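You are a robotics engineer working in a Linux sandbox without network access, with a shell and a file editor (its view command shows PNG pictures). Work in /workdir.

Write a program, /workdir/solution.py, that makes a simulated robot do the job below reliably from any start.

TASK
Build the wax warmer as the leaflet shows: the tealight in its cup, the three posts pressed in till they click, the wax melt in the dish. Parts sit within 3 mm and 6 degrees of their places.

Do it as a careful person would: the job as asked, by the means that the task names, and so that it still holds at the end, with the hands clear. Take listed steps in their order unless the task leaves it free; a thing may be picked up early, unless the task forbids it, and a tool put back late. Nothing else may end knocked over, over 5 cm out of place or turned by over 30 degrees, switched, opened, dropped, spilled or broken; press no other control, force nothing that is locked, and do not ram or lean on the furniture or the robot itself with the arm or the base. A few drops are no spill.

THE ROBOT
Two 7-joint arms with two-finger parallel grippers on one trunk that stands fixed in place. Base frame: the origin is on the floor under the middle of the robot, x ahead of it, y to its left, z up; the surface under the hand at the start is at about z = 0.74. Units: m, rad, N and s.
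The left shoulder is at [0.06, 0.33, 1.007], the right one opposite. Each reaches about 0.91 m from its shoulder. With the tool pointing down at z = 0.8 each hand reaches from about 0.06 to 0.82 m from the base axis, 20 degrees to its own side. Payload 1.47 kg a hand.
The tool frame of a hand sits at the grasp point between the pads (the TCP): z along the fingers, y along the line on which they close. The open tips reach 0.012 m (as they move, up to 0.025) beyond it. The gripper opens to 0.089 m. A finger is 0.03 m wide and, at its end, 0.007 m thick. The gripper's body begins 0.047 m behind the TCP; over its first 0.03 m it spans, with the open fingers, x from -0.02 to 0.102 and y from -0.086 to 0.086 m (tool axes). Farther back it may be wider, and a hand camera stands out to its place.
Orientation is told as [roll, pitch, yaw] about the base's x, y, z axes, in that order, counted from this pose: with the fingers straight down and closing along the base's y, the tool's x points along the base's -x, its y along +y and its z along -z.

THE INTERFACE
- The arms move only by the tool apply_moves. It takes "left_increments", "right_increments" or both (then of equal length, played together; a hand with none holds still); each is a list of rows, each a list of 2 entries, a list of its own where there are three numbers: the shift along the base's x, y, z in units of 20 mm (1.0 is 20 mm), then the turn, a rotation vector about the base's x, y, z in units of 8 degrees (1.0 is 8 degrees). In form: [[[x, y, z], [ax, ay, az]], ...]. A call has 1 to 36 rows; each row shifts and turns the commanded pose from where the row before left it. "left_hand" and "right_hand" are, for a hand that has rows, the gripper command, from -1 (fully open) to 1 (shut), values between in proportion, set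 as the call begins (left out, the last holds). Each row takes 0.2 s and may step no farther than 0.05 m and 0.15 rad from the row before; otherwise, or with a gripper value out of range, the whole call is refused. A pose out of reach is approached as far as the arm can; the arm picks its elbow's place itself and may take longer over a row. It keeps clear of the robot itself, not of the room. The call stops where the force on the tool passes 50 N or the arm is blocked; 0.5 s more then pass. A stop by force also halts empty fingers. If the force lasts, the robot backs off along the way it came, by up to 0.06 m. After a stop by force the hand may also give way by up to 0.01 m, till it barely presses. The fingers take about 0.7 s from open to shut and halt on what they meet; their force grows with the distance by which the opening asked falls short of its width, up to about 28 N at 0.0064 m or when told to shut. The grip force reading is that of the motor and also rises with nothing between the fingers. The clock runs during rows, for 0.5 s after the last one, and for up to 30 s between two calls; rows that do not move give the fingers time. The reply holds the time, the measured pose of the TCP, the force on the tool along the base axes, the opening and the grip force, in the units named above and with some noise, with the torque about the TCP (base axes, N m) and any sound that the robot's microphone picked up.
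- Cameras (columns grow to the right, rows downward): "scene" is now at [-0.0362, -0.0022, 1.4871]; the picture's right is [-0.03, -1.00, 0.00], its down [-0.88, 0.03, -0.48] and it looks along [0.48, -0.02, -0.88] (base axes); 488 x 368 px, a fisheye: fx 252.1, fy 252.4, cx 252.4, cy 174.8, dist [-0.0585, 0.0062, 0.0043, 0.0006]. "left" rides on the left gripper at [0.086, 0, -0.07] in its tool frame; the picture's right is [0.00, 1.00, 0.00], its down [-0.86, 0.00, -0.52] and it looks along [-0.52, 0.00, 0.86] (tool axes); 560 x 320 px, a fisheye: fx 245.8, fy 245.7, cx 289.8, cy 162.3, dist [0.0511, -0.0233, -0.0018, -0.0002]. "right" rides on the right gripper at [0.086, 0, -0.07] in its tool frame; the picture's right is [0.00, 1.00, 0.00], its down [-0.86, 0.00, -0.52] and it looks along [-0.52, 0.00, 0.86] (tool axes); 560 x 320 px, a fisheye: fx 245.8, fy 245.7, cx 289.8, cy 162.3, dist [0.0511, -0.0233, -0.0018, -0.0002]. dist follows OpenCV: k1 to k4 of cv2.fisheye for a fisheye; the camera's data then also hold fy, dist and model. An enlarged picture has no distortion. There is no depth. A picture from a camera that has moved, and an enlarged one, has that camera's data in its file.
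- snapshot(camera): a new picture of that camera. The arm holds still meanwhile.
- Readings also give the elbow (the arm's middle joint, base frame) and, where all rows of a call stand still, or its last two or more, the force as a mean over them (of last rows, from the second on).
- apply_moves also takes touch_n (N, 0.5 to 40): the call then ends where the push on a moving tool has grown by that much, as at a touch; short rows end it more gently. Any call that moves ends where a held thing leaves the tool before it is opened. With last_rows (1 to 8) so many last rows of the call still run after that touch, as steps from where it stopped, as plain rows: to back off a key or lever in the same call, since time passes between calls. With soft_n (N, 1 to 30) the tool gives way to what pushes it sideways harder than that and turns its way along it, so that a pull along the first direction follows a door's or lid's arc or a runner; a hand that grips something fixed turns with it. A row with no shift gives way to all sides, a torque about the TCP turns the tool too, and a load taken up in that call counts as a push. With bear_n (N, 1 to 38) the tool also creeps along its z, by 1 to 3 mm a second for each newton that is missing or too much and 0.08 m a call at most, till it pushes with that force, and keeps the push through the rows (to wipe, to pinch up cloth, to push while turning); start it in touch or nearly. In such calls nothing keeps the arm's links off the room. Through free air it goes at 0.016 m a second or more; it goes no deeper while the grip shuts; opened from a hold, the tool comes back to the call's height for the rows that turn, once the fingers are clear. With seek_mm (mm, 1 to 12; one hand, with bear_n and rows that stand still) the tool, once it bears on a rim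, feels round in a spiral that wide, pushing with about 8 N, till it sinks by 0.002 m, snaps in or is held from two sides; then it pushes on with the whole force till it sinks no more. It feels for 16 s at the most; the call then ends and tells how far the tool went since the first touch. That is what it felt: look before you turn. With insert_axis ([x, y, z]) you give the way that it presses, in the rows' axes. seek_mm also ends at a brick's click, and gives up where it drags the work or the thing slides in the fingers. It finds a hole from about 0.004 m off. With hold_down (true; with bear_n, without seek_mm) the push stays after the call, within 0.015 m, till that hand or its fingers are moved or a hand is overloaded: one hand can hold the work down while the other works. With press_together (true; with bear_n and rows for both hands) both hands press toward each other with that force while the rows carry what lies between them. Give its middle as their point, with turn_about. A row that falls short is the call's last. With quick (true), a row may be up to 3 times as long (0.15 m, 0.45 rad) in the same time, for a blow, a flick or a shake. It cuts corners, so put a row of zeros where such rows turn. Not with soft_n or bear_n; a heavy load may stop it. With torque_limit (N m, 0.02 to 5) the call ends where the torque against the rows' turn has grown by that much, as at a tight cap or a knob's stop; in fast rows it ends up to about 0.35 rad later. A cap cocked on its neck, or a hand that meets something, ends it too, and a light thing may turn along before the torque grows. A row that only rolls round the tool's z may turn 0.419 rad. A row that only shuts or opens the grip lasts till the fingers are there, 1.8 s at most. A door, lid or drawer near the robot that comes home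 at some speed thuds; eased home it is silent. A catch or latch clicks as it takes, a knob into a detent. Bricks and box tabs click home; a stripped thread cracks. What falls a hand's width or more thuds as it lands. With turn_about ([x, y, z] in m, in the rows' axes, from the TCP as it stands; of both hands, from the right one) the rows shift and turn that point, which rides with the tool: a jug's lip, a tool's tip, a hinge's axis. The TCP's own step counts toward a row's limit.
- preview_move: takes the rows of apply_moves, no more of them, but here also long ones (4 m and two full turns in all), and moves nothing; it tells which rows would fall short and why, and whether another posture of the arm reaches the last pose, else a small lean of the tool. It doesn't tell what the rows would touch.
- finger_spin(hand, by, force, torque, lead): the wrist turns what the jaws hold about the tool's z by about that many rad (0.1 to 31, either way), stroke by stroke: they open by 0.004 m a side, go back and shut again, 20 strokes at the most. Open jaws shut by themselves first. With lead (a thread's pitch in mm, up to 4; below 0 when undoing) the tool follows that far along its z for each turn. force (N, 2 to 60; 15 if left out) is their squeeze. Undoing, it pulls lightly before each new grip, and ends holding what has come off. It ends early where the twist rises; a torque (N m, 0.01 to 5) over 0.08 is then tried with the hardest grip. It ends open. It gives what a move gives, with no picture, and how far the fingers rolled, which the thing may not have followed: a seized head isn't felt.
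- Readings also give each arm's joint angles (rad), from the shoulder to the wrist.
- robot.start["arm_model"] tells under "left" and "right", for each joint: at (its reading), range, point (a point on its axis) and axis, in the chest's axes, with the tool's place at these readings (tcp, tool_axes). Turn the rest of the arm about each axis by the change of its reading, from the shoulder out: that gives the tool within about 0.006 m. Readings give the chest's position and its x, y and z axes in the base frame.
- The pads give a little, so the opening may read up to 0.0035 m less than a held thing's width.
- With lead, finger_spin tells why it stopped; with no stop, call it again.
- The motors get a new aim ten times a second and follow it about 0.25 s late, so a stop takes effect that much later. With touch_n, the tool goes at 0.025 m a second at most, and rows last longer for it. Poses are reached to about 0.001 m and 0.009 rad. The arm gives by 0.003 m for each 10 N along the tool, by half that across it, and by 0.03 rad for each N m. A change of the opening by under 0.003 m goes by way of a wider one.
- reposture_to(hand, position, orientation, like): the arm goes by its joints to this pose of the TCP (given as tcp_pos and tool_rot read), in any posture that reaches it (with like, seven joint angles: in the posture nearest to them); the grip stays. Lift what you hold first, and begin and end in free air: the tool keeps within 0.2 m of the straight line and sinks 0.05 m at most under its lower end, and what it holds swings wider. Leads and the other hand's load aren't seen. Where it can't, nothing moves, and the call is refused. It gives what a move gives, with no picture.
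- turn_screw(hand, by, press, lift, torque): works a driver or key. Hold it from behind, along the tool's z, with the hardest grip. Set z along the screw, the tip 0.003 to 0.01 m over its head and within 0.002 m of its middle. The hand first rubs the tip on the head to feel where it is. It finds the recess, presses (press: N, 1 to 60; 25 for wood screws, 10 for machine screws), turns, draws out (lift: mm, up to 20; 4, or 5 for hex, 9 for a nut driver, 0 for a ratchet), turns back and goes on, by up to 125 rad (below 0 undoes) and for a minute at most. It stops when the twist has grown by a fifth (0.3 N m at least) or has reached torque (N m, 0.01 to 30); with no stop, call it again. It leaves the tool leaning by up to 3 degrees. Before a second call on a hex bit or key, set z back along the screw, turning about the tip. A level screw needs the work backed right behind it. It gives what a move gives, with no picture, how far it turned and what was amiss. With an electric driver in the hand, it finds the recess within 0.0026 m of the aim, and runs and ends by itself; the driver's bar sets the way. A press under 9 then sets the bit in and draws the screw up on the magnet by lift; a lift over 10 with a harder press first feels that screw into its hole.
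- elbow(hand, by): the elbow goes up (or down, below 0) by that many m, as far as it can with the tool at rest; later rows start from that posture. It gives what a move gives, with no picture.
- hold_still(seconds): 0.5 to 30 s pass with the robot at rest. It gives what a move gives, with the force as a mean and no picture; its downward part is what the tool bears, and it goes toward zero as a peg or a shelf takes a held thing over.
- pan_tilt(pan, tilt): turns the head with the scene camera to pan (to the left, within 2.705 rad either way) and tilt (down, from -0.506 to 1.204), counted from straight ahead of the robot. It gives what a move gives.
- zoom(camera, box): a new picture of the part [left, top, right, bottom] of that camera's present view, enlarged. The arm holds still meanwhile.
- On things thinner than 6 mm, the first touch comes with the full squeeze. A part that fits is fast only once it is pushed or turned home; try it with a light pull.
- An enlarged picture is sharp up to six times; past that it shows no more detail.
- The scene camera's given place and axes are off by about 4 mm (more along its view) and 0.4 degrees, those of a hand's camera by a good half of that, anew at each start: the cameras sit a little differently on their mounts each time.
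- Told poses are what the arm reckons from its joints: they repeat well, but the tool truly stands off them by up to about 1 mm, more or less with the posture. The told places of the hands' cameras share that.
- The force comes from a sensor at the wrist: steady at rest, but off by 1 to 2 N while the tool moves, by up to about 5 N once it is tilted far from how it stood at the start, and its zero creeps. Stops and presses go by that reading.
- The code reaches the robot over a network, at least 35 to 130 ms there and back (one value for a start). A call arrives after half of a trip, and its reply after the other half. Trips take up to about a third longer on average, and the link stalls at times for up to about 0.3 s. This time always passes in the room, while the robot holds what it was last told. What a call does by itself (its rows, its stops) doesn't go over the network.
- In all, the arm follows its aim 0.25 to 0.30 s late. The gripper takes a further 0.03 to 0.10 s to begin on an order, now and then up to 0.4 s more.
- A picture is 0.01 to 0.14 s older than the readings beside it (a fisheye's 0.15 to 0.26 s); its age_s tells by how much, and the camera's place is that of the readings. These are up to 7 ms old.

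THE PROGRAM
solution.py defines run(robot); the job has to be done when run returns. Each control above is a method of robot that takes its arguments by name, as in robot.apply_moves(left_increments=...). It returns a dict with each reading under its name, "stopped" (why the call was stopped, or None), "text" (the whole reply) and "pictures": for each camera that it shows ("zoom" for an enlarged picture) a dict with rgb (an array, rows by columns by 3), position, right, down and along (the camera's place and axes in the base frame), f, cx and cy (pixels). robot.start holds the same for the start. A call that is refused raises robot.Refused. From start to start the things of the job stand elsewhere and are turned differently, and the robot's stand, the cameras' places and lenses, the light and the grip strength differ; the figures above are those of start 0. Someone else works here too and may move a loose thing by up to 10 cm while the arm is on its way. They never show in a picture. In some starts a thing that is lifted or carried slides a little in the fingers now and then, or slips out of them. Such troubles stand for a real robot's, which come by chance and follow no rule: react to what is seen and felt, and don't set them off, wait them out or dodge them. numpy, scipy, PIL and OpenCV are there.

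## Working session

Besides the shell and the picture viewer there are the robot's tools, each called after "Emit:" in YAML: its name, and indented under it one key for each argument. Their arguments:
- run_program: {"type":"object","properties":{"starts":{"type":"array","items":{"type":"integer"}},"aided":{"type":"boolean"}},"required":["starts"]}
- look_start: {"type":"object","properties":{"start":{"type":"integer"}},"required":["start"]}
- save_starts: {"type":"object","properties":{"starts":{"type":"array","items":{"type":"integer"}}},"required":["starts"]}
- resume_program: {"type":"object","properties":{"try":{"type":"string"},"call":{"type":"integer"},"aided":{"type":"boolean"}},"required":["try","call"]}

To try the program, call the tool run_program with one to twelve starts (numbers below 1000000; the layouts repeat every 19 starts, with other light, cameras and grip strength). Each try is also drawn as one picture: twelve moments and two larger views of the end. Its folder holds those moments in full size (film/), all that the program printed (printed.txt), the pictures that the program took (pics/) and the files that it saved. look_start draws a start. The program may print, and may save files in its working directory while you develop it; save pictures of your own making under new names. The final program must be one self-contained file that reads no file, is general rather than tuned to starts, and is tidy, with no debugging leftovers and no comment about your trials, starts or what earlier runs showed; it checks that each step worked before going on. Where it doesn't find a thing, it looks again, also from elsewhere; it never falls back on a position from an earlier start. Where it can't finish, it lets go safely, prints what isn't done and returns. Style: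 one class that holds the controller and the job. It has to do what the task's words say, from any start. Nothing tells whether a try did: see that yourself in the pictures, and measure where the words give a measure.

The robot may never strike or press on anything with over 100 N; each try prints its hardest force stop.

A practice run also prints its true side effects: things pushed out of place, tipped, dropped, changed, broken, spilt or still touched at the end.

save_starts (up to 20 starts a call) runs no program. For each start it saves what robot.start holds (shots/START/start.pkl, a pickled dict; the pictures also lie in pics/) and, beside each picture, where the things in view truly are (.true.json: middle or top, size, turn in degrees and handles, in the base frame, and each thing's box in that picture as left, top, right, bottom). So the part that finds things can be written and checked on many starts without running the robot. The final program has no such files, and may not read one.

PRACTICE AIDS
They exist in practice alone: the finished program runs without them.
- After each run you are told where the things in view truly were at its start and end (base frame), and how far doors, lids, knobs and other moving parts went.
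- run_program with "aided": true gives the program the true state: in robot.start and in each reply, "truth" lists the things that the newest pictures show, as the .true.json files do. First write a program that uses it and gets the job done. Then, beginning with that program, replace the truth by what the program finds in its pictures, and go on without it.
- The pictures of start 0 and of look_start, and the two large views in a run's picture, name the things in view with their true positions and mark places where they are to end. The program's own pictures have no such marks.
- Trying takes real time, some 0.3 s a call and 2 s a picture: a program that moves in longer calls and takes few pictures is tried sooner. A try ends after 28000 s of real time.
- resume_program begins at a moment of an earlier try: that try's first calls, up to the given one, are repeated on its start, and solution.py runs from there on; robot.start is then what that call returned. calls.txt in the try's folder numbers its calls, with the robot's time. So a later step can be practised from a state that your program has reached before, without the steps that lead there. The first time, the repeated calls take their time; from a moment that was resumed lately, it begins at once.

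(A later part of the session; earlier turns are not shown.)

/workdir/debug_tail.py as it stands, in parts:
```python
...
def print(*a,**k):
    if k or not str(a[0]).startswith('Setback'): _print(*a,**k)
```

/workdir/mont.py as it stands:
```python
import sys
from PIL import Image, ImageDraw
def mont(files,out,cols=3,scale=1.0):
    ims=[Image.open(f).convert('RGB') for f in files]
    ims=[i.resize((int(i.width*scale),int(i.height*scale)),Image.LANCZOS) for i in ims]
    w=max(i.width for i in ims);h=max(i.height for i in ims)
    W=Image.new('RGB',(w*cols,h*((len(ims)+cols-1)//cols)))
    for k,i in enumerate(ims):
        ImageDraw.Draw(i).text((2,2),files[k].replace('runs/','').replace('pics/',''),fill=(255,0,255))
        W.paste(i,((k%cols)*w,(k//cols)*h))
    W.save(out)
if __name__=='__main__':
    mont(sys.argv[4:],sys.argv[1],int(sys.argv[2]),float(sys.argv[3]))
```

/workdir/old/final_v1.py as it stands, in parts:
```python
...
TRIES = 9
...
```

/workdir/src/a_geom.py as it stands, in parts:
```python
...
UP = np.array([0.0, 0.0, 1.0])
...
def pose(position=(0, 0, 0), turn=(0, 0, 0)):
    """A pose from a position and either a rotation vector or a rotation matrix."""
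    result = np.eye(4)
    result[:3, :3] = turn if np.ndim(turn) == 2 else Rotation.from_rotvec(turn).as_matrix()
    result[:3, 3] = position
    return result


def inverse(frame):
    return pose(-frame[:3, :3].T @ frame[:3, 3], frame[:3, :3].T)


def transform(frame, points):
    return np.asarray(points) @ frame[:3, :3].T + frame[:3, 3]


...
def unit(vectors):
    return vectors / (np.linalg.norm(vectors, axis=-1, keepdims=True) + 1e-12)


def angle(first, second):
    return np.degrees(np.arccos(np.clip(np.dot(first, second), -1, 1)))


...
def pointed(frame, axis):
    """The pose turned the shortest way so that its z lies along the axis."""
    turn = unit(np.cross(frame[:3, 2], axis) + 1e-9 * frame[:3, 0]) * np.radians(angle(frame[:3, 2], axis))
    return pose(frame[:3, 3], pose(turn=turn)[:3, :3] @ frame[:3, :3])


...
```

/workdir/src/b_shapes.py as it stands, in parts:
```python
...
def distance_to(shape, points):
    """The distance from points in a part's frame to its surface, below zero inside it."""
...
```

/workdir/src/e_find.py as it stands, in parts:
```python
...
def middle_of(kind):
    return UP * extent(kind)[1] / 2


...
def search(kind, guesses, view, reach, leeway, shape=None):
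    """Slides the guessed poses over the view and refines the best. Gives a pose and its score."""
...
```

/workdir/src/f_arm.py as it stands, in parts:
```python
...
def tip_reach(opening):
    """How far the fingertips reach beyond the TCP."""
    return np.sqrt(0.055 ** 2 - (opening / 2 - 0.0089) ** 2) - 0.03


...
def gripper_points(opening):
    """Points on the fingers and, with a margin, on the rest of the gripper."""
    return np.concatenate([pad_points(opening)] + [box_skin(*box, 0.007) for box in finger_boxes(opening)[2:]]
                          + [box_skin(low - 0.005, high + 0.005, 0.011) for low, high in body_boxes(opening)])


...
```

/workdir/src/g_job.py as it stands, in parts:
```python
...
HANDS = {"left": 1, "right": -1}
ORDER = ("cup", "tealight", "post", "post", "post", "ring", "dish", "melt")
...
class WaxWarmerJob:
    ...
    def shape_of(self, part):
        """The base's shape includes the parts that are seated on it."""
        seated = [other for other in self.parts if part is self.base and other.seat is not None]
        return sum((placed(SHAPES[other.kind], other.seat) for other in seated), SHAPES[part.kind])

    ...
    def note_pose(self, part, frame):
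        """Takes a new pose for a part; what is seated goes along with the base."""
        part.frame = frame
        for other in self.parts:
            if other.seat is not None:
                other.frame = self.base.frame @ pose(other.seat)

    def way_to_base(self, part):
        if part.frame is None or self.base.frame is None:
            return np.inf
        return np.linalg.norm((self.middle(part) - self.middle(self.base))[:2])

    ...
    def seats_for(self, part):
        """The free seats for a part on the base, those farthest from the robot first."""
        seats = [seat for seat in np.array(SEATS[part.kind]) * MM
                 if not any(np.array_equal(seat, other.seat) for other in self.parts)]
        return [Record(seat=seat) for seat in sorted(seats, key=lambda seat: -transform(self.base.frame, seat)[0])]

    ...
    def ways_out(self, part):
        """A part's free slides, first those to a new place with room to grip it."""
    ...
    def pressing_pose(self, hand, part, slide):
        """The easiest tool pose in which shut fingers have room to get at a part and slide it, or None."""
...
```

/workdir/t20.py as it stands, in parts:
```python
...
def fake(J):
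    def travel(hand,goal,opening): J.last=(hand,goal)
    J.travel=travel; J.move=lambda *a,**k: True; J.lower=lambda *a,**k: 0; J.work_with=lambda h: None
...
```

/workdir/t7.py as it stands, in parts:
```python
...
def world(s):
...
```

Emit:
run_program:
  starts: [232,230,238,240,244,246]
  aided: true

```text
start 232: the program ran to its end; ended at 833 s after 309 calls; force stops 0; side effects: none; picture: runs/038_start232/film.png
truly, at the start (base frame, m): warmer base middle [0.742, -0.137, 0.76], turned 1.0 degrees; amber candle cup middle [0.559, -0.314, 0.753], turned -81.0 degrees; white tealight middle [0.527, -0.15, 0.752], turned 159.0 degrees; three-armed ring middle [0.591, 0.017, 0.754], turned -17.0 degrees; melt dish middle [0.568, -0.45, 0.753], turned -105.0 degrees; flower wax melt middle [0.683, -0.457, 0.749], turned 67.0 degrees; brass post middle [0.737, 0.165, 0.794], turned 90.0 degrees; brass post middle [0.737, 0.105, 0.794], turned 90.0 degrees; brass post middle [0.737, 0.045, 0.794], turned 90.0 degrees; dish board middle [0.675, -0.335, 0.744], turned -90.0 degrees; post board middle [0.675, 0.105, 0.754], turned -90.0 degrees
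truly, at the end (base frame, m): warmer base middle [0.742, -0.137, 0.76], turned 1.0 degrees; amber candle cup middle [0.559, -0.314, 0.753], turned -81.0 degrees; white tealight middle [0.527, -0.15, 0.752], turned 159.0 degrees; three-armed ring middle [0.591, 0.017, 0.754], turned -17.0 degrees; melt dish middle [0.568, -0.45, 0.753], turned -105.0 degrees; flower wax melt middle [0.683, -0.457, 0.749], turned 67.0 degrees; brass post middle [0.67, 0.002, 0.745], turned -92.0 degrees; brass post middle [0.742, -0.093, 0.812], turned -74.0 degrees; brass post middle [0.78, -0.158, 0.812], turned 137.0 degrees; teal t-shirt middle [0.673, 0.434, 0.79], its own corners (two of the hem, then the upper outer ends) [[0.773, 0.391, 0.746], [0.74, 0.41, 0.745], [0.77, 0.474, 0.775], [0.77, 0.459, 0.748]], the middle of its top edge [0.615, 0.456, 0.822], 12% lying open; washing basket middle [0.671, 0.44, 0.782], turned -90.0 degrees; dish board middle [0.675, -0.335, 0.744], turned -90.0 degrees
Not done: a cup isn't in place; a tealight isn't in place; a post isn't in place; a ring isn't in place; a dish isn't in place; a melt isn't in place

start 230: the program ran to its end; ended at 2959 s after 631 calls; force stops 0; side effects: none; picture: runs/038_start230/film.png
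truly, at the start (base frame, m): warmer base middle [0.662, 0.005, 0.76], turned 89.0 degrees; amber candle cup middle [0.616, -0.121, 0.756], turned -177.0 degrees; white tealight middle [0.675, -0.265, 0.761], turned -147.0 degrees; three-armed ring middle [0.507, 0.049, 0.745], turned 94.0 degrees; melt dish middle [0.893, -0.201, 0.752], turned 34.0 degrees; flower wax melt middle [0.502, -0.273, 0.755], turned -65.0 degrees; brass post middle [0.687, 0.315, 0.794], turned 90.0 degrees; brass post middle [0.687, 0.255, 0.794], turned 90.0 degrees; brass post middle [0.687, 0.195, 0.794], turned 90.0 degrees; dish board middle [0.599, -0.207, 0.744], turned -75.0 degrees; teal t-shirt middle [0.623, 0.584, 0.79], its own corners (two of the hem, then the upper outer ends) [[0.722, 0.541, 0.746], [0.69, 0.56, 0.745], [0.72, 0.624, 0.775], [0.72, 0.609, 0.748]], the middle of its top edge [0.564, 0.606, 0.822], 12% lying open; washing basket middle [0.62, 0.59, 0.782], turned -90.0 degrees
truly, at the end (base frame, m): warmer base middle [0.662, 0.005, 0.76], turned 89.0 degrees; amber candle cup middle [0.616, -0.121, 0.756], turned -177.0 degrees; white tealight middle [0.675, -0.265, 0.761], turned -147.0 degrees; three-armed ring middle [0.507, 0.049, 0.745], turned 94.0 degrees; melt dish middle [0.893, -0.201, 0.752], turned 34.0 degrees; flower wax melt middle [0.502, -0.273, 0.755], turned -65.0 degrees; brass post middle [0.687, 0.315, 0.794], turned 90.0 degrees; brass post middle [0.687, 0.255, 0.794], turned 90.0 degrees; brass post middle [0.783, -0.068, 0.745], turned -97.0 degrees; teal t-shirt middle [0.623, 0.584, 0.79], its own corners (two of the hem, then the upper outer ends) [[0.722, 0.541, 0.746], [0.69, 0.56, 0.745], [0.72, 0.624, 0.775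], [0.72, 0.609, 0.748]], the middle of its top edge [0.564, 0.606, 0.822], 12% lying open; folded teal t-shirt middle [0.679, -0.529, 0.769], turned -89.0 degrees; washing basket middle [0.62, 0.59, 0.782], turned -90.0 degrees; folded teal t-shirt middle [0.696, -0.524, 0.749], turned -91.0 degrees; post board middle [0.625, 0.255, 0.754], turned -90.0 degrees; dish board middle [0.599, -0.207, 0.744], turned -75.0 degrees
Not done: a cup isn't in place; a tealight isn't in place; a post isn't in place; a post isn't in place; a post isn't in place; a ring isn't in place; a dish isn't in place; a melt isn't in place

start 238: the program ran to its end; ended at 83 s after 50 calls; force stops 0; side effects: warmer post2 is still touched; picture: runs/038_start238/film.png
truly, at the start (base frame, m): warmer base middle [0.702, -0.071, 0.76], turned -17.0 degrees; amber candle cup middle [0.523, -0.046, 0.747], turned -129.0 degrees; white tealight middle [0.629, -0.302, 0.761], turned 71.0 degrees; three-armed ring middle [0.593, 0.167, 0.754], turned 178.0 degrees; melt dish middle [0.761, -0.362, 0.761], turned -80.0 degrees; flower wax melt middle [0.673, -0.417, 0.749], turned -88.0 degrees; brass post middle [0.737, 0.215, 0.794], turned 90.0 degrees; brass post middle [0.737, 0.155, 0.794], turned 90.0 degrees; brass post middle [0.737, 0.095, 0.794], turned 90.0 degrees; post board middle [0.675, 0.155, 0.754], turned -90.0 degrees; teal t-shirt middle [0.673, 0.484, 0.79], its own corners (two of the hem, then the upper outer ends) [[0.773, 0.441, 0.746], [0.74, 0.459, 0.745], [0.77, 0.524, 0.775], [0.77, 0.509, 0.748]], the middle of its top edge [0.615, 0.506, 0.822], 12% lying open
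truly, at the end (base frame, m): warmer base middle [0.702, -0.071, 0.76], turned -17.0 degrees; amber candle cup middle [0.523, -0.046, 0.747], turned -129.0 degrees; white tealight middle [0.629, -0.302, 0.761], turned 71.0 degrees; three-armed ring middle [0.593, 0.167, 0.754], turned 178.0 degrees; melt dish middle [0.761, -0.362, 0.761], turned -80.0 degrees; flower wax melt middle [0.673, -0.417, 0.749], turned -88.0 degrees; brass post middle [0.737, 0.215, 0.794], turned 90.0 degrees; brass post middle [0.737, 0.155, 0.794], turned 90.0 degrees; brass post middle [0.515, 0.419, 1.055], turned 116.0 degrees; teal t-shirt middle [0.673, 0.484, 0.79], its own corners (two of the hem, then the upper outer ends) [[0.773, 0.441, 0.746], [0.74, 0.459, 0.745], [0.77, 0.524, 0.775], [0.77, 0.509, 0.748]], the middle of its top edge [0.615, 0.506, 0.822], 12% lying open; washing basket middle [0.67, 0.49, 0.782], turned -90.0 degrees; dish board middle [0.675, -0.285, 0.744], turned -90.0 degrees; folded teal t-shirt middle [0.729, -0.629, 0.769], turned -89.0 degrees
Not done: a cup isn't in place; a tealight isn't in place; a post isn't in place; a post isn't in place; a post isn't in place; a ring isn't in place; a dish isn't in place; a melt isn't in place

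start 240: the program ran to its end; ended at 1156 s after 437 calls; force stops 0; side effects: none; picture: runs/038_start240/film.png
truly, at the start (base frame, m): warmer base middle [0.581, -0.082, 0.76], turned -88.0 degrees; amber candle cup middle [0.55, -0.236, 0.755], turned -34.0 degrees; white tealight middle [0.63, -0.461, 0.752], turned 118.0 degrees; three-armed ring middle [0.404, -0.071, 0.745], turned 31.0 degrees; melt dish middle [0.504, -0.321, 0.761], turned -6.0 degrees; flower wax melt middle [0.388, -0.216, 0.749], turned -96.0 degrees; brass post middle [0.637, 0.165, 0.794], turned 90.0 degrees; brass post middle [0.637, 0.105, 0.794], turned 90.0 degrees; brass post middle [0.637, 0.045, 0.794], turned 90.0 degrees; post board middle [0.575, 0.105, 0.754], turned -90.0 degrees; teal t-shirt middle [0.573, 0.434, 0.79], its own corners (two of the hem, then the upper outer ends) [[0.672, 0.391, 0.746], [0.64, 0.41, 0.745], [0.67, 0.474, 0.775], [0.67, 0.459, 0.748]], the middle of its top edge [0.515, 0.456, 0.822], 12% lying open; dish board middle [0.575, -0.335, 0.744], turned -90.0 degrees; washing basket middle [0.57, 0.44, 0.782], turned -90.0 degrees
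truly, at the end (base frame, m): warmer base middle [0.581, -0.082, 0.76], turned -88.0 degrees; amber candle cup middle [0.55, -0.236, 0.755], turned -34.0 degrees; white tealight middle [0.63, -0.461, 0.752], turned 118.0 degrees; three-armed ring middle [0.404, -0.071, 0.745], turned 31.0 degrees; melt dish middle [0.504, -0.321, 0.761], turned -6.0 degrees; flower wax melt middle [0.388, -0.216, 0.749], turned -96.0 degrees; brass post middle [0.558, -0.045, 0.812], turned -108.0 degrees; brass post middle [0.561, -0.121, 0.812], turned 21.0 degrees; brass post middle [0.625, -0.08, 0.812], turned 93.0 degrees; teal t-shirt middle [0.573, 0.434, 0.79], its own corners (two of the hem, then the upper outer ends) [[0.672, 0.391, 0.746], [0.64, 0.41, 0.745], [0.67, 0.474, 0.775], [0.67, 0.459, 0.748]], the middle of its top edge [0.515, 0.456, 0.822], 12% lying open; washing basket middle [0.57, 0.44, 0.782], turned -90.0 degrees; dish board middle [0.575, -0.335, 0.744], turned -90.0 degrees; folded teal t-shirt middle [0.629, -0.679, 0.769], turned -89.0 degrees; folded teal t-shirt middle [0.646, -0.674, 0.749], turned -91.0 degrees
Not done: a cup isn't in place; a tealight isn't in place; a ring isn't in place; a dish isn't in place; a melt isn't in place

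start 244: the program ran to its end; ended at 3267 s after 579 calls; force stops 0; side effects: warmer post1 on the floor; picture: runs/038_start244/film.png
truly, at the start (base frame, m): warmer base middle [0.702, -0.133, 0.76], turned -69.0 degrees; amber candle cup middle [0.755, -0.287, 0.756], turned 69.0 degrees; white tealight middle [0.55, -0.069, 0.752], turned 131.0 degrees; three-armed ring middle [0.562, 0.132, 0.752], turned -162.0 degrees; melt dish middle [0.665, -0.4, 0.761], turned 115.0 degrees; flower wax melt middle [0.552, -0.168, 0.749], turned 141.0 degrees; brass post middle [0.737, 0.165, 0.794], turned 90.0 degrees; brass post middle [0.737, 0.105, 0.794], turned 90.0 degrees; brass post middle [0.737, 0.045, 0.794], turned 90.0 degrees; dish board middle [0.684, -0.357, 0.744], turned -94.0 degrees; teal t-shirt middle [0.673, 0.434, 0.79], its own corners (two of the hem, then the upper outer ends) [[0.773, 0.391, 0.746], [0.74, 0.409, 0.745], [0.77, 0.474, 0.775], [0.77, 0.459, 0.748]], the middle of its top edge [0.615, 0.456, 0.822], 12% lying open; washing basket middle [0.67, 0.44, 0.782], turned -90.0 degrees
truly, at the end (base frame, m): warmer base middle [0.702, -0.133, 0.76], turned -69.0 degrees; amber candle cup middle [0.755, -0.287, 0.756], turned 69.0 degrees; white tealight middle [0.55, -0.069, 0.752], turned 131.0 degrees; three-armed ring middle [0.562, 0.132, 0.752], turned -162.0 degrees; melt dish middle [0.665, -0.4, 0.761], turned 115.0 degrees; flower wax melt middle [0.552, -0.168, 0.749], turned 141.0 degrees; brass post middle [0.737, 0.165, 0.794], turned 90.0 degrees; brass post middle [-0.074, 0.369, 0.005], turned -94.0 degrees; brass post middle [0.743, -0.117, 0.812], turned 126.0 degrees; teal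 t-shirt middle [0.673, 0.434, 0.79], its own corners (two of the hem, then the upper outer ends) [[0.773, 0.391, 0.746], [0.74, 0.409, 0.745], [0.77, 0.474, 0.775], [0.77, 0.459, 0.748]], the middle of its top edge [0.615, 0.456, 0.822], 12% lying open; washing basket middle [0.67, 0.44, 0.782], turned -90.0 degrees; dish board middle [0.684, -0.357, 0.744], turned -94.0 degrees
Not done: a cup isn't in place; a tealight isn't in place; a post isn't in place; a post isn't in place; a ring isn't in place; a dish isn't in place; a melt isn't in place

start 246: the program ran to its end; ended at 2521 s after 596 calls; force stops 0; side effects: none; picture: runs/038_start246/film.png
truly, at the start (base frame, m): warmer base middle [0.714, -0.028, 0.76], turned 100.0 degrees; amber candle cup middle [0.566, -0.202, 0.755], turned -105.0 degrees; white tealight middle [0.728, -0.333, 0.761], turned 53.0 degrees; three-armed ring middle [0.565, 0.016, 0.745], turned 121.0 degrees; melt dish middle [0.526, -0.337, 0.752], turned -75.0 degrees; flower wax melt middle [0.679, -0.188, 0.758], turned -170.0 degrees; brass post middle [0.737, 0.265, 0.794], turned 90.0 degrees; brass post middle [0.737, 0.205, 0.794], turned 90.0 degrees; brass post middle [0.737, 0.145, 0.794], turned 90.0 degrees; post board middle [0.675, 0.205, 0.754], turned -90.0 degrees; dish board middle [0.667, -0.257, 0.744], turned -96.0 degrees; teal t-shirt middle [0.673, 0.534, 0.79], its own corners (two of the hem, then the upper outer ends) [[0.772, 0.491, 0.746], [0.74, 0.51, 0.745], [0.77, 0.574, 0.775], [0.77, 0.559, 0.748]], the middle of its top edge [0.614, 0.556, 0.822], 12% lying open; wax warmer leaflet middle [0.921, 0.089, 0.873], turned -95.0 degrees; washing basket middle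 [0.67, 0.54, 0.782], turned -90.0 degrees
truly, at the end (base frame, m): warmer base middle [0.713, -0.029, 0.76], turned 100.0 degrees; amber candle cup middle [0.566, -0.202, 0.755], turned -105.0 degrees; white tealight middle [0.728, -0.333, 0.761], turned 53.0 degrees; three-armed ring middle [0.565, 0.016, 0.745], turned 121.0 degrees; melt dish middle [0.526, -0.337, 0.752], turned -75.0 degrees; flower wax melt middle [0.679, -0.188, 0.758], turned -170.0 degrees; brass post middle [0.737, 0.265, 0.794], turned 90.0 degrees; brass post middle [0.724, 0.038, 0.745], turned 81.0 degrees; brass post middle [0.742, -0.062, 0.812], turned -95.0 degrees; teal t-shirt middle [0.673, 0.534, 0.79], its own corners (two of the hem, then the upper outer ends) [[0.772, 0.491, 0.746], [0.74, 0.51, 0.745], [0.77, 0.574, 0.775], [0.77, 0.559, 0.748]], the middle of its top edge [0.614, 0.556, 0.822], 12% lying open; washing basket middle [0.67, 0.54, 0.782], turned -90.0 degrees; dish board middle [0.667, -0.257, 0.744], turned -96.0 degrees; folded teal t-shirt middle [0.729, -0.579, 0.769], turned -89.0 degrees; folded teal t-shirt middle [0.746, -0.574, 0.749], turned -91.0 degrees; post board middle [0.675, 0.205, 0.754], turned -90.0 degrees
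Not done: a cup isn't in place; a tealight isn't in place; a post isn't in place; a post isn't in place; a ring isn't in place; a dish isn't in place; a melt isn't in place
```

```bash
cd /workdir; for d in runs/038_*; do echo == $d; grep -E 'STUCK|SLID|RESULT|SETBACK|CRASH|Error| press' $d/log.txt | sed 's/  */ /g' | cut -c1-190; done
```

```text
== runs/038_start230
158s c47 press [ 0.018 0.038 -0. ] 30 [0.1, 0.3, 0.6]
170s c52 SLID from [ 0.771 -0.095 0.745] axis [-0.905 0.426] aim [ 0.789 -0.057 0.745] true [([0.783, -0.068, 0.745], -97.0, 90)]
170s c53 STUCK aim [ 0.785 -0.064 0.745] from [ 0.771 -0.095 0.745] [([0.783, -0.068, 0.745], -97.0, 90)]
710s c121 SETBACK the post is nowhere to be seen
1206s c179 SETBACK the post is nowhere to be seen
1221s c184 SETBACK the post isn't in its seat
1611s c252 SETBACK the post is nowhere to be seen
2010s c310 SETBACK the post is nowhere to be seen
2023s c315 SETBACK the post isn't in its seat
2422s c375 SETBACK the post is nowhere to be seen
2805s c443 SETBACK the post is nowhere to be seen
3175s c505 SETBACK the post is nowhere to be seen
3187s c510 SETBACK the post isn't in its seat
3506s c568 SETBACK the post is nowhere to be seen
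3880s c628 SETBACK the post is nowhere to be seen
3880s c628 RESULT False
== runs/038_start232
152s c38 SETBACK the post can't be put in as it is held
562s c99 RESULT True
644s c128 press [ 0.03 -0.032 -0. ] 45 [1.2, -0.2, 0.2]
657s c133 SLID from [0.812 0.07 0.745] axis [-0.726 -0.687] aim [0.843 0.038 0.745] true [([0.834, 0.046, 0.745], 114.0, 90)]
657s c134 STUCK aim [0.837 0.044 0.745] from [0.812 0.07 0.745] [([0.834, 0.046, 0.745], 114.0, 90)]
707s c148 press [-0.008 0.018 0. ] 45 [0.1, 0.3, 1.2]
719s c153 SLID from [0.832 0.046 0.745] axis [-0.91 -0.415] aim [0.824 0.064 0.745] true [([0.827, 0.061, 0.745], 112.0, 90)]
791s c184 RESULT True
870s c212 press [-0.007 0.035 0. ] 15 [0.5, 0.2, 0.5]
883s c217 SLID from [ 0.671 -0.03 0.745] axis [-0.982 -0.191] aim [0.664 0.005 0.745] true [([0.67, 0.002, 0.745], -92.0, 90)]
884s c218 STUCK aim [ 0.666 -0.003 0.745] from [ 0.671 -0.03 0.745] [([0.67, 0.002, 0.745], -92.0, 90)]
915s c226 SETBACK the fingers can't get at the post
946s c236 SETBACK the fingers can't get at the post
975s c246 SETBACK the fingers can't get at the post
1008s c256 SETBACK the fingers can't get at the post
1039s c266 SETBACK the fingers can't get at the post
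1074s c276 SETBACK the fingers can't get at the post
1103s c286 SETBACK the fingers can't get at the post
1131s c296 SETBACK the fingers can't get at the post
1160s c306 SETBACK the fingers can't get at the post
1160s c306 RESULT False
== runs/038_start238
112s c37 SETBACK the post can't be put in as it is held
123s c39 SETBACK reposture_to was refused: it found no way there; nothing moved
123s c40 SETBACK reposture_to was refused: it found no way there; nothing moved
124s c41 SETBACK reposture_to was refused: it found no way there; nothing moved
124s c42 SETBACK reposture_to was refused: it found no way there; nothing moved
125s c43 SETBACK reposture_to was refused: it found no way there; nothing moved
125s c44 SETBACK reposture_to was refused: it found no way there; nothing moved
125s c45 SETBACK reposture_to was refused: it found no way there; nothing moved
126s c46 SETBACK reposture_to was refused: it found no way there; nothing moved
126s c47 SETBACK reposture_to was refused: it found no way there; nothing moved
126s c47 RESULT False
127s c48 SETBACK reposture_to was refused: it found no way there; nothing moved
== runs/038_start240
149s c48 press [-0.033 -0.015 0. ] 30 [0.4, 0.4, 0.1]
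161s c53 SLID from [ 0.674 -0.05 0.745] axis [-0.427 0.904] aim [ 0.642 -0.065 0.745] true [([0.648, -0.063, 0.745], -156.0, 90)]
162s c54 STUCK aim [ 0.649 -0.062 0.745] from [ 0.674 -0.05 0.745] [([0.648, -0.063, 0.745], -156.0, 90)]
509s c108 press [ 0.024 -0.032 0. ] 15 [-0.1, 0.1, 0.7]
521s c113 SLID from [ 0.648 -0.063 0.745] axis [-0.415 0.91 ] aim [ 0.671 -0.095 0.745] true [([0.67, -0.095, 0.745], -156.0, 90)]
601s c141 SETBACK the fingers can't get at the post
688s c174 RESULT True
781s c205 press [ 0.033 0.019 -0. ] 0 [0.4, 0.4, -0.2]
789s c210 SLID from [ 0.481 -0.108 0.745] axis [-0.499 0.866] aim [ 0.514 -0.089 0.745] true [([0.517, -0.11, 0.745], -165.0, 90)]
790s c211 STUCK aim [ 0.507 -0.093 0.745] from [ 0.481 -0.108 0.745] [([0.517, -0.11, 0.745], -165.0, 90)]
865s c229 press [-0.019 -0.005 0. ] 45 [0.5, 1.3, 0.3]
877s c234 SLID from [ 0.516 -0.109 0.745] axis [-0.253 0.967] aim [ 0.497 -0.114 0.745] true [([0.508, -0.112, 0.745], 180.0, 90)]
954s c262 SETBACK the fingers can't get at the post
1018s c287 RESULT True
1129s c318 press [ 0.009 0.025 -0. ] 15 [0.3, 0.4, 0.4]
1144s c323 SLID from [ 0.536 -0.158 0.745] axis [ 0.943 -0.333] aim [ 0.545 -0.134 0.745] true [([0.543, -0.142, 0.745], 63.0, 90)]
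1144s c324 STUCK aim [ 0.542 -0.141 0.745] from [ 0.536 -0.158 0.745] [([0.543, -0.142, 0.745], 63.0, 90)]
1291s c356 press [-0.039 0.011 0. ] 45 [0.1, 0.4, 0.5]
1302s c361 SLID from [ 0.532 -0.136 0.745] axis [-0.885 0.465] aim [ 0.493 -0.125 0.745] true [([0.512, -0.134, 0.745], 64.0, 90)]
1412s c404 SETBACK stopped in row 12 (right hand): the held thing left the tool; the commanded pose is now the measured one
1486s c434 RESULT True
== runs/038_start244
176s c45 press [ 0.026 -0.011 -0. ] 45 [0.0, -1.0, -0.4]
186s c50 SLID from [0.806 0.007 0.745] axis [-0.375 -0.927] aim [ 0.832 -0.004 0.745] true [([0.829, -0.002, 0.745], -17.0, 90)]
187s c51 STUCK aim [ 0.824 -0.001 0.745] from [0.806 0.007 0.745] [([0.829, -0.002, 0.745], -17.0, 90)]
228s c65 press [-0.031 -0.095 0. ] 45 [0.9, -0.2, 0.7]
240s c70 SLID from [ 0.83 -0.002 0.745] axis [-0.309 -0.951] aim [ 0.799 -0.097 0.745] true [([0.802, -0.091, 0.745], -18.0, 90)]
282s c88 SETBACK the post isn't between the fingers
370s c122 RESULT True
448s c143 SETBACK the post can't be put in as it is held
1098s c188 SETBACK the post is nowhere to be seen
1121s c193 SETBACK the post isn't in its seat
1549s c237 SETBACK the post is nowhere to be seen
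1992s c287 SETBACK the post is nowhere to be seen
2007s c292 SETBACK the post isn't in its seat
2425s c336 SETBACK the post is nowhere to be seen
2819s c384 SETBACK the post is nowhere to be seen
3233s c430 SETBACK the post is nowhere to be seen
3249s c435 SETBACK the post isn't in its seat
3601s c477 SETBACK the post is nowhere to be seen
3616s c482 SETBACK the post isn't in its seat
3989s c524 SETBACK the post is nowhere to be seen
4006s c529 SETBACK the post isn't in its seat
4411s c571 SETBACK the post is nowhere to be seen
4428s c576 SETBACK the post isn't in its seat
4428s c576 RESULT False
== runs/038_start246
181s c48 press [-0.012 -0.03 0. ] 30 [0.2, -0.2, 0.9]
191s c53 SLID from [0.776 0.044 0.745] axis [-0.93 0.367] aim [0.764 0.015 0.745] true [([0.765, 0.014, 0.745], 44.0, 90)]
192s c54 STUCK aim [0.767 0.022 0.745] from [0.776 0.044 0.745] [([0.765, 0.014, 0.745], 44.0, 90)]
346s c74 press [-0.021 0.034 0. ] 45 [0.2, 1.7, 1.6]
359s c79 SLID from [0.764 0.014 0.745] axis [-0.685 0.729] aim [0.743 0.049 0.745] true [([0.745, 0.049, 0.745], 44.0, 90)]
365s c82 SETBACK the post isn't in its seat
410s c95 SETBACK the fingers can't get at the post
1009s c167 SETBACK the post is nowhere to be seen
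1166s c202 RESULT True
1254s c233 press [-0.002 -0.03 0. ] 15 [-0.1, 0.7, 1.2]
1265s c238 SLID from [0.726 0.061 0.745] axis [-0.998 0.065] aim [0.724 0.031 0.745] true [([0.724, 0.039, 0.745], 82.0, 90)]
1266s c239 STUCK aim [0.725 0.039 0.745] from [0.726 0.061 0.745] [([0.724, 0.039, 0.745], 82.0, 90)]
1320s c259 press [-0.099 0.015 0. ] 15 [-0.7, 0.4, 1.4]
1331s c264 SLID from [0.723 0.038 0.745] axis [-0.989 0.151] aim [0.624 0.053 0.745] true [([0.723, 0.039, 0.745], 81.0, 90)]
1627s c314 press [-0.099 0.014 0. ] 15 [-0.4, 0.5, 1.0]
1635s c319 SLID from [0.723 0.038 0.745] axis [-0.99 0.144] aim [0.624 0.052 0.745] true [([0.723, 0.039, 0.745], 81.0, 90)]
1767s c341 press [-0.099 0.014 0. ] 15 [-0.4, 0.6, 1.7]
1776s c346 SLID from [0.722 0.038 0.745] axis [-0.989 0.145] aim [0.623 0.053 0.745] true [([0.723, 0.038, 0.745], 81.0, 90)]
1930s c368 press [-0.099 0.014 0. ] 15 [-0.3, 0.6, 1.6]
1940s c373 SLID from [0.722 0.039 0.745] axis [-0.99 0.141] aim [0.623 0.053 0.745] true [([0.723, 0.038, 0.745], 81.0, 90)]
2191s c409 press [-0.099 0.014 0. ] 15 [-0.8, 0.7, 1.6]
2200s c414 SLID from [0.723 0.038 0.745] axis [-0.99 0.144] aim [0.624 0.052 0.745] true [([0.724, 0.038, 0.745], 81.0, 90)]
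2578s c464 SETBACK the post is nowhere to be seen
2589s c467 SETBACK the post isn't in its seat
2732s c497 press [-0.099 0.015 0. ] 15 [-0.8, 0.6, 1.1]
2743s c502 SLID from [0.723 0.038 0.745] axis [-0.988 0.154] aim [0.624 0.054 0.745] true [([0.724, 0.038, 0.745], 81.0, 90)]
2934s c538 press [-0.099 0.014 0. ] 15 [-0.5, 0.4, 1.4]
2943s c543 SLID from [0.723 0.038 0.745] axis [-0.99 0.144] aim [0.624 0.052 0.745] true [([0.724, 0.038, 0.745], 81.0, 90)]
3333s c593 SETBACK the post is nowhere to be seen
3333s c593 RESULT False
```

```bash
cd /workdir && f(){ sed -n "/ c$2 /,/ c$3 /p" runs/038_start$1/log.txt | grep -v -E ' (side|sidebase|grip|base) ' | sed 's/  */ /g' | cut -c1-150; echo; }; f 230 53 121 | head -14; f 240 113 174; f 246 79 95;  f 238 33 39; f 232 218 226
```

```text
170s c53 STUCK aim [ 0.785 -0.064 0.745] from [ 0.771 -0.095 0.745] [([0.783, -0.068, 0.745], -97.0, 90)]
180s c57 spot post 0.56 | err [8.2 1.7 3.3] tilt 90.0 90
188s c59 inspect right post 0.55 | err [-0.2 -1. -0.7] tilt 90.5 90 v006
198s c63 second left post 0.29 | err [ 0.3 -0.2 -6.8] tilt 88.4 90 v007
245s c69 spot post 0.33 | err [8.2 1.7 3.3] tilt 90.0 90
300s c71 spot post 0.5 | err [-100.2 113.5 31.5] tilt 41.7 90
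322s c75 inspect left post 0.36 | err [-94.1 115.2 40.4] tilt 31.1 90 v008
327s c77 second left post 0.14 | err [-87.9 110.9 62.6] tilt 155.5 90 v009
338s c81 spot post 0.59 | err [ -0.8 -27. 21.2] tilt 60.6 90
347s c83 inspect right post 0.37 | err [ 0.3 -0.7 -1.9] tilt 90.3 90 v010
359s c87 second left post 0.29 | err [ 0.7 -0.8 -4.6] tilt 89.3 90 v011
395s c89 spot post 0.48 | err [-29. 40.7 22.7] tilt 58.2 90
416s c93 inspect right post 0.28 | err [-12.1 -3.7 15.1] tilt 96.9 90 v012
428s c97 second left post 0.28 | err [ 1.2 -1.3 -5.7] tilt 87.9 90 v013
521s c113 SLID from [ 0.648 -0.063 0.745] axis [-0.415 0.91 ] aim [ 0.671 -0.095 0.745] true [([0.67, -0.095, 0.745], -156.0, 90)]
537s c119 inspect right post 0.6 | err [ 0.3 0.5 -0.3] tilt 90.4 90 v017
542s c121 second right post 0.66 | err [ 1.1 -0.1 1. ] tilt 89.0 90 v018
542s c121 final | err [ 0.7 0.2 -0. ] tilt 90.0 90
543s c121 plan right True 1 19.8 lean 30 60 cost 9.0
549s c123 check 0.6 | err [ 0.4 1.4 -0. ] tilt 89.4 90 v019
577s c133 held 0.60 1.13 0,0,0 [-0.1 -0.1 -0.5] | err [-0.2 -0.4 -0.7] tilt 0.5 1 v021
589s c135 down True gap 16.5 short 0.6 [0.0, 0.5, -1.0]
598s c141 seated 0.61 [-0.5 -0. 0. ] 0.3 | err [-0.5 -0.2 -1.7] tilt 0.4 0 v024
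601s c141 SETBACK the fingers can't get at the post
608s c143 inspect right post 0.24 | err [-6.6 -5.1 -7.8] tilt 43.6 0 v025
626s c151 inspect right post 0.51 | err [ -5.5 -2. -16.2] tilt 6.2 0 v026
631s c153 second right post 0.69 | err [-0.3 1.3 -2.8] tilt 0.1 0 v027
631s c153 final | err [-0.3 1.3 -2.8] tilt 0.1 0
633s c153 plan right True 1 0.6 lean 0 0 cost 0.0
639s c155 check 0.73 | err [-1.1 -0.5 -2.7] tilt 0.5 0 v028
670s c165 held 0.69 1.15 -4,0,0 [1. 0.3 2.4] | err [-1.1 0.5 -0.4] tilt 0.4 0 v030
680s c167 heard snap
680s c167 down post gap 0 short -0.5 snap [-0.4, 0.5, -0.3]
688s c174 seated 0.63 [-0. -0. -0.1] 0.2 | err [ 0.1 0. -1.1] tilt 0.2 0 v033

359s c79 SLID from [0.764 0.014 0.745] axis [-0.685 0.729] aim [0.743 0.049 0.745] true [([0.745, 0.049, 0.745], 44.0, 90)]
365s c82 seated 0.15 [-2.2 -3.5 0.1] 2.0 | err [-20. -43.6 66.2] tilt 2.0 90 v010
365s c82 SETBACK the post isn't in its seat
383s c88 spot cup 0.33
396s c90 inspect left post 0.58 | err [-0.6 -0.2 1.7] tilt 90.6 90 v011
409s c95 second right post 0.56 | err [ 2.9 -2.5 -4.7] tilt 91.5 90 v012


884s c218 STUCK aim [ 0.666 -0.003 0.745] from [ 0.671 -0.03 0.745] [([0.67, 0.002, 0.745], -92.0, 90)]
898s c222 spot post 0.56 | err [-9.3 -0.8 9. ] tilt 90.0 90
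908s c224 inspect right post 0.56 | err [ 1.3 -0.4 1.8] tilt 89.5 90 v036
914s c226 second right post 0.72 | err [ 1.4 -2.5 3.1] tilt 91.1 90 v037
```

```bash
cd /workdir
python mont.py pics/m.png 4 0.7 runs/038_start230/v006* runs/038_start230/v007* runs/038_start232/v036* runs/038_start246/v011* $(grep -E ' (inspect|second) ' runs/038_start246/log.txt | awk '{c=substr($2,2)+0} c>239 && c<260 {print $NF}' | tail -2 | while read v; do ls runs/038_start246/${v}*; done) runs/038_start240/v024*; sed -n '/ c239 /,/ c264 /p' runs/038_start246/log.txt | cut -c1-130; sed -n '/ c54 /,/ c108 /p' runs/038_start240/log.txt | cut -c1-130; tail -12 runs/038_start238/log.txt | head -0; grep -B6 -m1 "can't be put in" runs/038_start238/log.txt | cut -c1-150
```

```text
1266s c239 STUCK aim [0.725 0.039 0.745] from [0.726 0.061 0.745] [([0.724, 0.039, 0.745], 82.0, 90)]
1271s c241 inspect right post 0.25 | err [-27.6  52.   -2.5] tilt 26.8 0 v034
1280s c245 second left post 0.08763664154029424 | err [-20.7  56.   -9.9] tilt 30.8 0 v035
1295s c251 spot cup 0.33
1303s c253 inspect left post 0.43 | err [-1.3 -0.4  0.9] tilt 90.5 90 v036
1308s c255 second left post 0.52 | err [-1.  -0.8  0.3] tilt 89.9 90 v037
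1308s c255 final | err [-0.8 -0.7 -0. ] tilt 90.0 90
1320s c259 press [-0.099  0.015  0.   ] 15 [-0.7, 0.4, 1.4]
1331s c264 SLID from [0.723 0.038 0.745] axis [-0.989  0.151] aim [0.624 0.053 0.745] true [([0.723, 0.039, 0.745], 81.0, 90)]
162s c54 STUCK aim [ 0.649 -0.062  0.745] from [ 0.674 -0.05   0.745] [([0.648, -0.063, 0.745], -156.0, 90)]
169s c56 inspect right post 0.47 | err [-70.8 -47.3  64.3] tilt 33.4 90 v006
174s c58 second right post 0.14 | err [-69.6 -41.7  75.3] tilt 35.0 90 v007
222s c74 spot post 0.67 | err [-135.7   10.6    0. ] tilt 90.0 90
232s c76 inspect right post 0.25 | err [-77.9  30.8  46.1] tilt 4.1 90 v008
283s c78 spot post 0.46 | err [-99.4  39.8  22.2] tilt 59.0 90
303s c80 inspect right post 0.36 | err [-90.3  22.9  40.9] tilt 31.9 90 v009
310s c82 second right post 0.14 | err [-99.2  15.5  29.1] tilt 39.0 90 v010
334s c84 spot post 0.49 | err [-86.7 -61.1  31.1] tilt 42.8 90
350s c86 inspect right post 0.35 | err [-83.5 -51.8  44.1] tilt 25.4 90 v011
356s c88 second right post 0.44 | err [-91.1 -56.9  32.4] tilt 26.5 90 v012
400s c90 spot post 0.4 | err [-87.1  19.9  36.7] tilt 27.9 90
418s c92 inspect right post 0.42 | err [-87.   17.9  42.3] tilt 30.5 90 v013
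424s c94 second right post 0.33 | err [-93.4  10.4  31.5] tilt 18.9 90 v014
470s c98 spot post 0.49 | err [11.1 29.3 20.1] tilt 90.0 90
491s c102 inspect right post 0.6 | err [0.2 0.2 1.2] tilt 90.3 90 v015
497s c104 second right post 0.42 | err [-0.3 -0.4  0.2] tilt 88.3 90 v016
497s c104 final | err [-0.3 -0.3 -0. ] tilt 90.0 90
509s c108 press [ 0.024 -0.032  0.   ] 15 [-0.1, 0.1, 0.7]
77s c25 plan left True 1 17.1 lean 60 30 cost 5.0
81s c28 check 0.64 | err [-0.  -1.8 -0.4] tilt 0.3 0 v003
86s c30 grip 0.0099 22.1 [ 0.7 -0.6  0.3] [0.1, -0.3, -0.6]
100s c37 sidebase 0.71 [-1.  -0.9  1. ]
112s c37 held 0.64 1.19 0,0,0 [-0.4 -0.2 -0.9] | err [ 0.7 -1.8  0.4] tilt 88.2 88 v004
112s c37 side | err [ 0.7 -1.8  0.4] tilt 88.2 88 v005
112s c37 SETBACK the post can't be put in as it is held
```

View /workdir/pics/m.png

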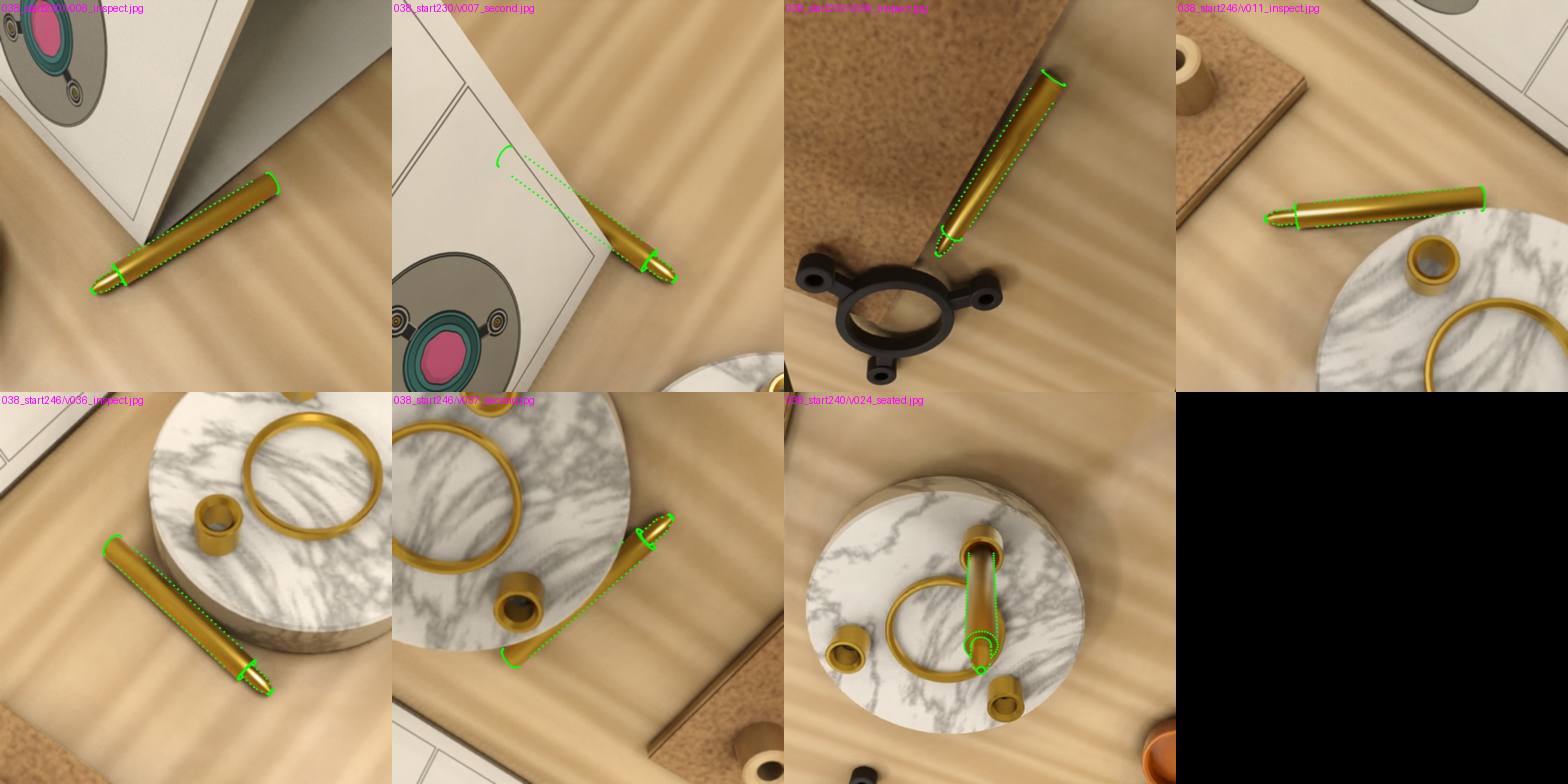

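```bash
cd /workdir && python - <<'P'
import glob,re,numpy as np
R=[]
for f in glob.glob('runs/03[1-8]_*/log.txt'):
    L=open(f).read().splitlines()
    for a,b in zip(L,L[1:]):
        wa,wb=a.split(),b.split()
        if len(wb)>5 and wb[2]=='second' and wa[2]=='inspect' and wb[4]=='post':
            m=re.search(r'err \[(.*?)\] tilt (\S+) (\S+)',b)
            if not m: continue
            e=np.linalg.norm([float(x) for x in m[1].split()])
            R.append((float(wa[5]),float(wb[5]),e<9 and abs(float(m[2])-float(m[3]))<8))
R=np.array(R); g=R[:,2]>0
print(g.sum(),(~g).sum())
for name,ok in (('second>.42',R[:,1]>=.42),('or first>.5&second>.25',(R[:,1]>=.42)|((R[:,0]>=.5)&(R[:,1]>=.25))),('max(second,mean)>.42',np.maximum(R[:,1],R[:,:2].mean(1))>=.42),('max(second,first-.1)',np.maximum(R[:,1],R[:,0]-.1)>=.42)):
    print(name,'missed',(g&~ok).sum(),'false',(~g&ok).sum())
P
cat > t23.py <<'P'
import sys; sys.argv=sys.argv[:1]+['0']
from t20 import *
for s,c,a,nseat in ((232,(0.671,0.001),(-1,0.035),2),(246,(0.723,0.038),(-0.989,0.151),1),(246,(0.745,0.049),(-0.69,0.72),0),(230,(0.783,-0.068),(-0.99,0.12),0),(213,(0.816,-0.043),(0.53,-0.85),0)):
    J=world(s%19); fake(J); J.parts.sort(key=lambda p:(ORDER.index(p.kind),J.way_to_base(p)))
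    for p in J.parts[:2+nseat]: p.seat=J.seats_for(p)[0].seat
    J.note_pose(J.base,J.base.frame); part=J.parts[2+nseat]
    part.frame=pointed(pose((*c,0.745)),unit(np.append(a,0)))@pose(-middle_of('post'))
    W=J.ways_out(part); print(s,[tuple((w[:2]*1000).round().tolist()) for w in W])
    for w in W[:3]:
        for h in HANDS:
            t=J.pressing_pose(h,part,w)
            if t is not None:
                P=transform(t,gripper_points(0))
                print('  ',w.round(3),h,'tip in post',(transform(inverse(part.frame),transform(t,UP*tip_reach(0)))*1000).round(),'lean',round(angle(-t[:3,2],UP)),'x.axis',round(t[:3,0]@part.frame[:3,2],2),'base gap',round(distance_to(J.shape_of(J.base),transform(inverse(J.base.frame),P)).min()*1000,1)); break
P
python t23.py
```

```text
67 64
second>.42 missed 14 false 17
or first>.5&second>.25 missed 5 false 17
max(second,mean)>.42 missed 6 false 18
max(second,first-.1) missed 5 false 18
232 [(-100.0, 3.0), (-70.0, 2.0), (-40.0, 1.0), (-39.0, -7.0), (-20.0, 1.0), (-20.0, -3.0), (-1.0, -20.0), (-1.0, -40.0), (19.0, -5.0), (20.0, 3.0), (20.0, -1.0), (39.0, -10.0), (40.0, -1.0), (70.0, -2.0), (100.0, -3.0)]
   [-0.07   0.002  0.   ] left tip in post [ 6. -0. 16.] lean 15 x.axis -0.97 base gap 35.0
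   [-0.04   0.001  0.   ] left tip in post [ 6. -0. 36.] lean 15 x.axis -0.97 base gap 40.7
246 [(-99.0, 15.0), (-69.0, 11.0), (-40.0, 6.0), (-37.0, 14.0), (-20.0, 3.0), (-19.0, 7.0), (3.0, 20.0), (6.0, 40.0), (20.0, -3.0), (20.0, 1.0), (40.0, -6.0), (40.0, 2.0)]
246 [(-33.0, 22.0), (-28.0, 29.0), (-17.0, 11.0), (-14.0, 14.0), (-11.0, 17.0), (11.0, -17.0), (14.0, -14.0), (17.0, -11.0), (21.0, -34.0), (14.0, 14.0), (28.0, -29.0), (33.0, -22.0), (29.0, 28.0)]
   [-0.033  0.022  0.   ] left tip in post [ 5. -4. 36.] lean 15 x.axis -0.93 base gap 3.8
   [-0.028  0.029  0.   ] left tip in post [ 5. -4. 36.] lean 15 x.axis -0.93 base gap 3.8
   [-0.017  0.011  0.   ] left tip in post [ 5. -4. 36.] lean 15 x.axis -0.93 base gap 3.8
230 [(-40.0, -4.0), (-20.0, -2.0), (-2.0, -20.0), (-5.0, -40.0), (19.0, -6.0), (38.0, -13.0)]
   [-0.04  -0.004  0.   ] left tip in post [ 9. -6. 53.] lean 30 x.axis -0.86 base gap 22.1
   [-0.02  -0.002  0.   ] left tip in post [ 9. -6. 53.] lean 30 x.axis -0.86 base gap 22.1
213 [(-34.0, -21.0), (-17.0, -11.0), (-11.0, 17.0), (-7.0, 19.0)]
   [-0.034 -0.021  0.   ] left tip in post [13. 13. 27.] lean 30 x.axis 0.76 base gap 34.9
   [-0.017 -0.011  0.   ] left tip in post [13. 13. 27.] lean 30 x.axis 0.76 base gap 34.9
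   [-0.011  0.017  0.   ] left tip in post [-2. 10. 47.] lean 30 x.axis 0.76 base gap 20.7
```

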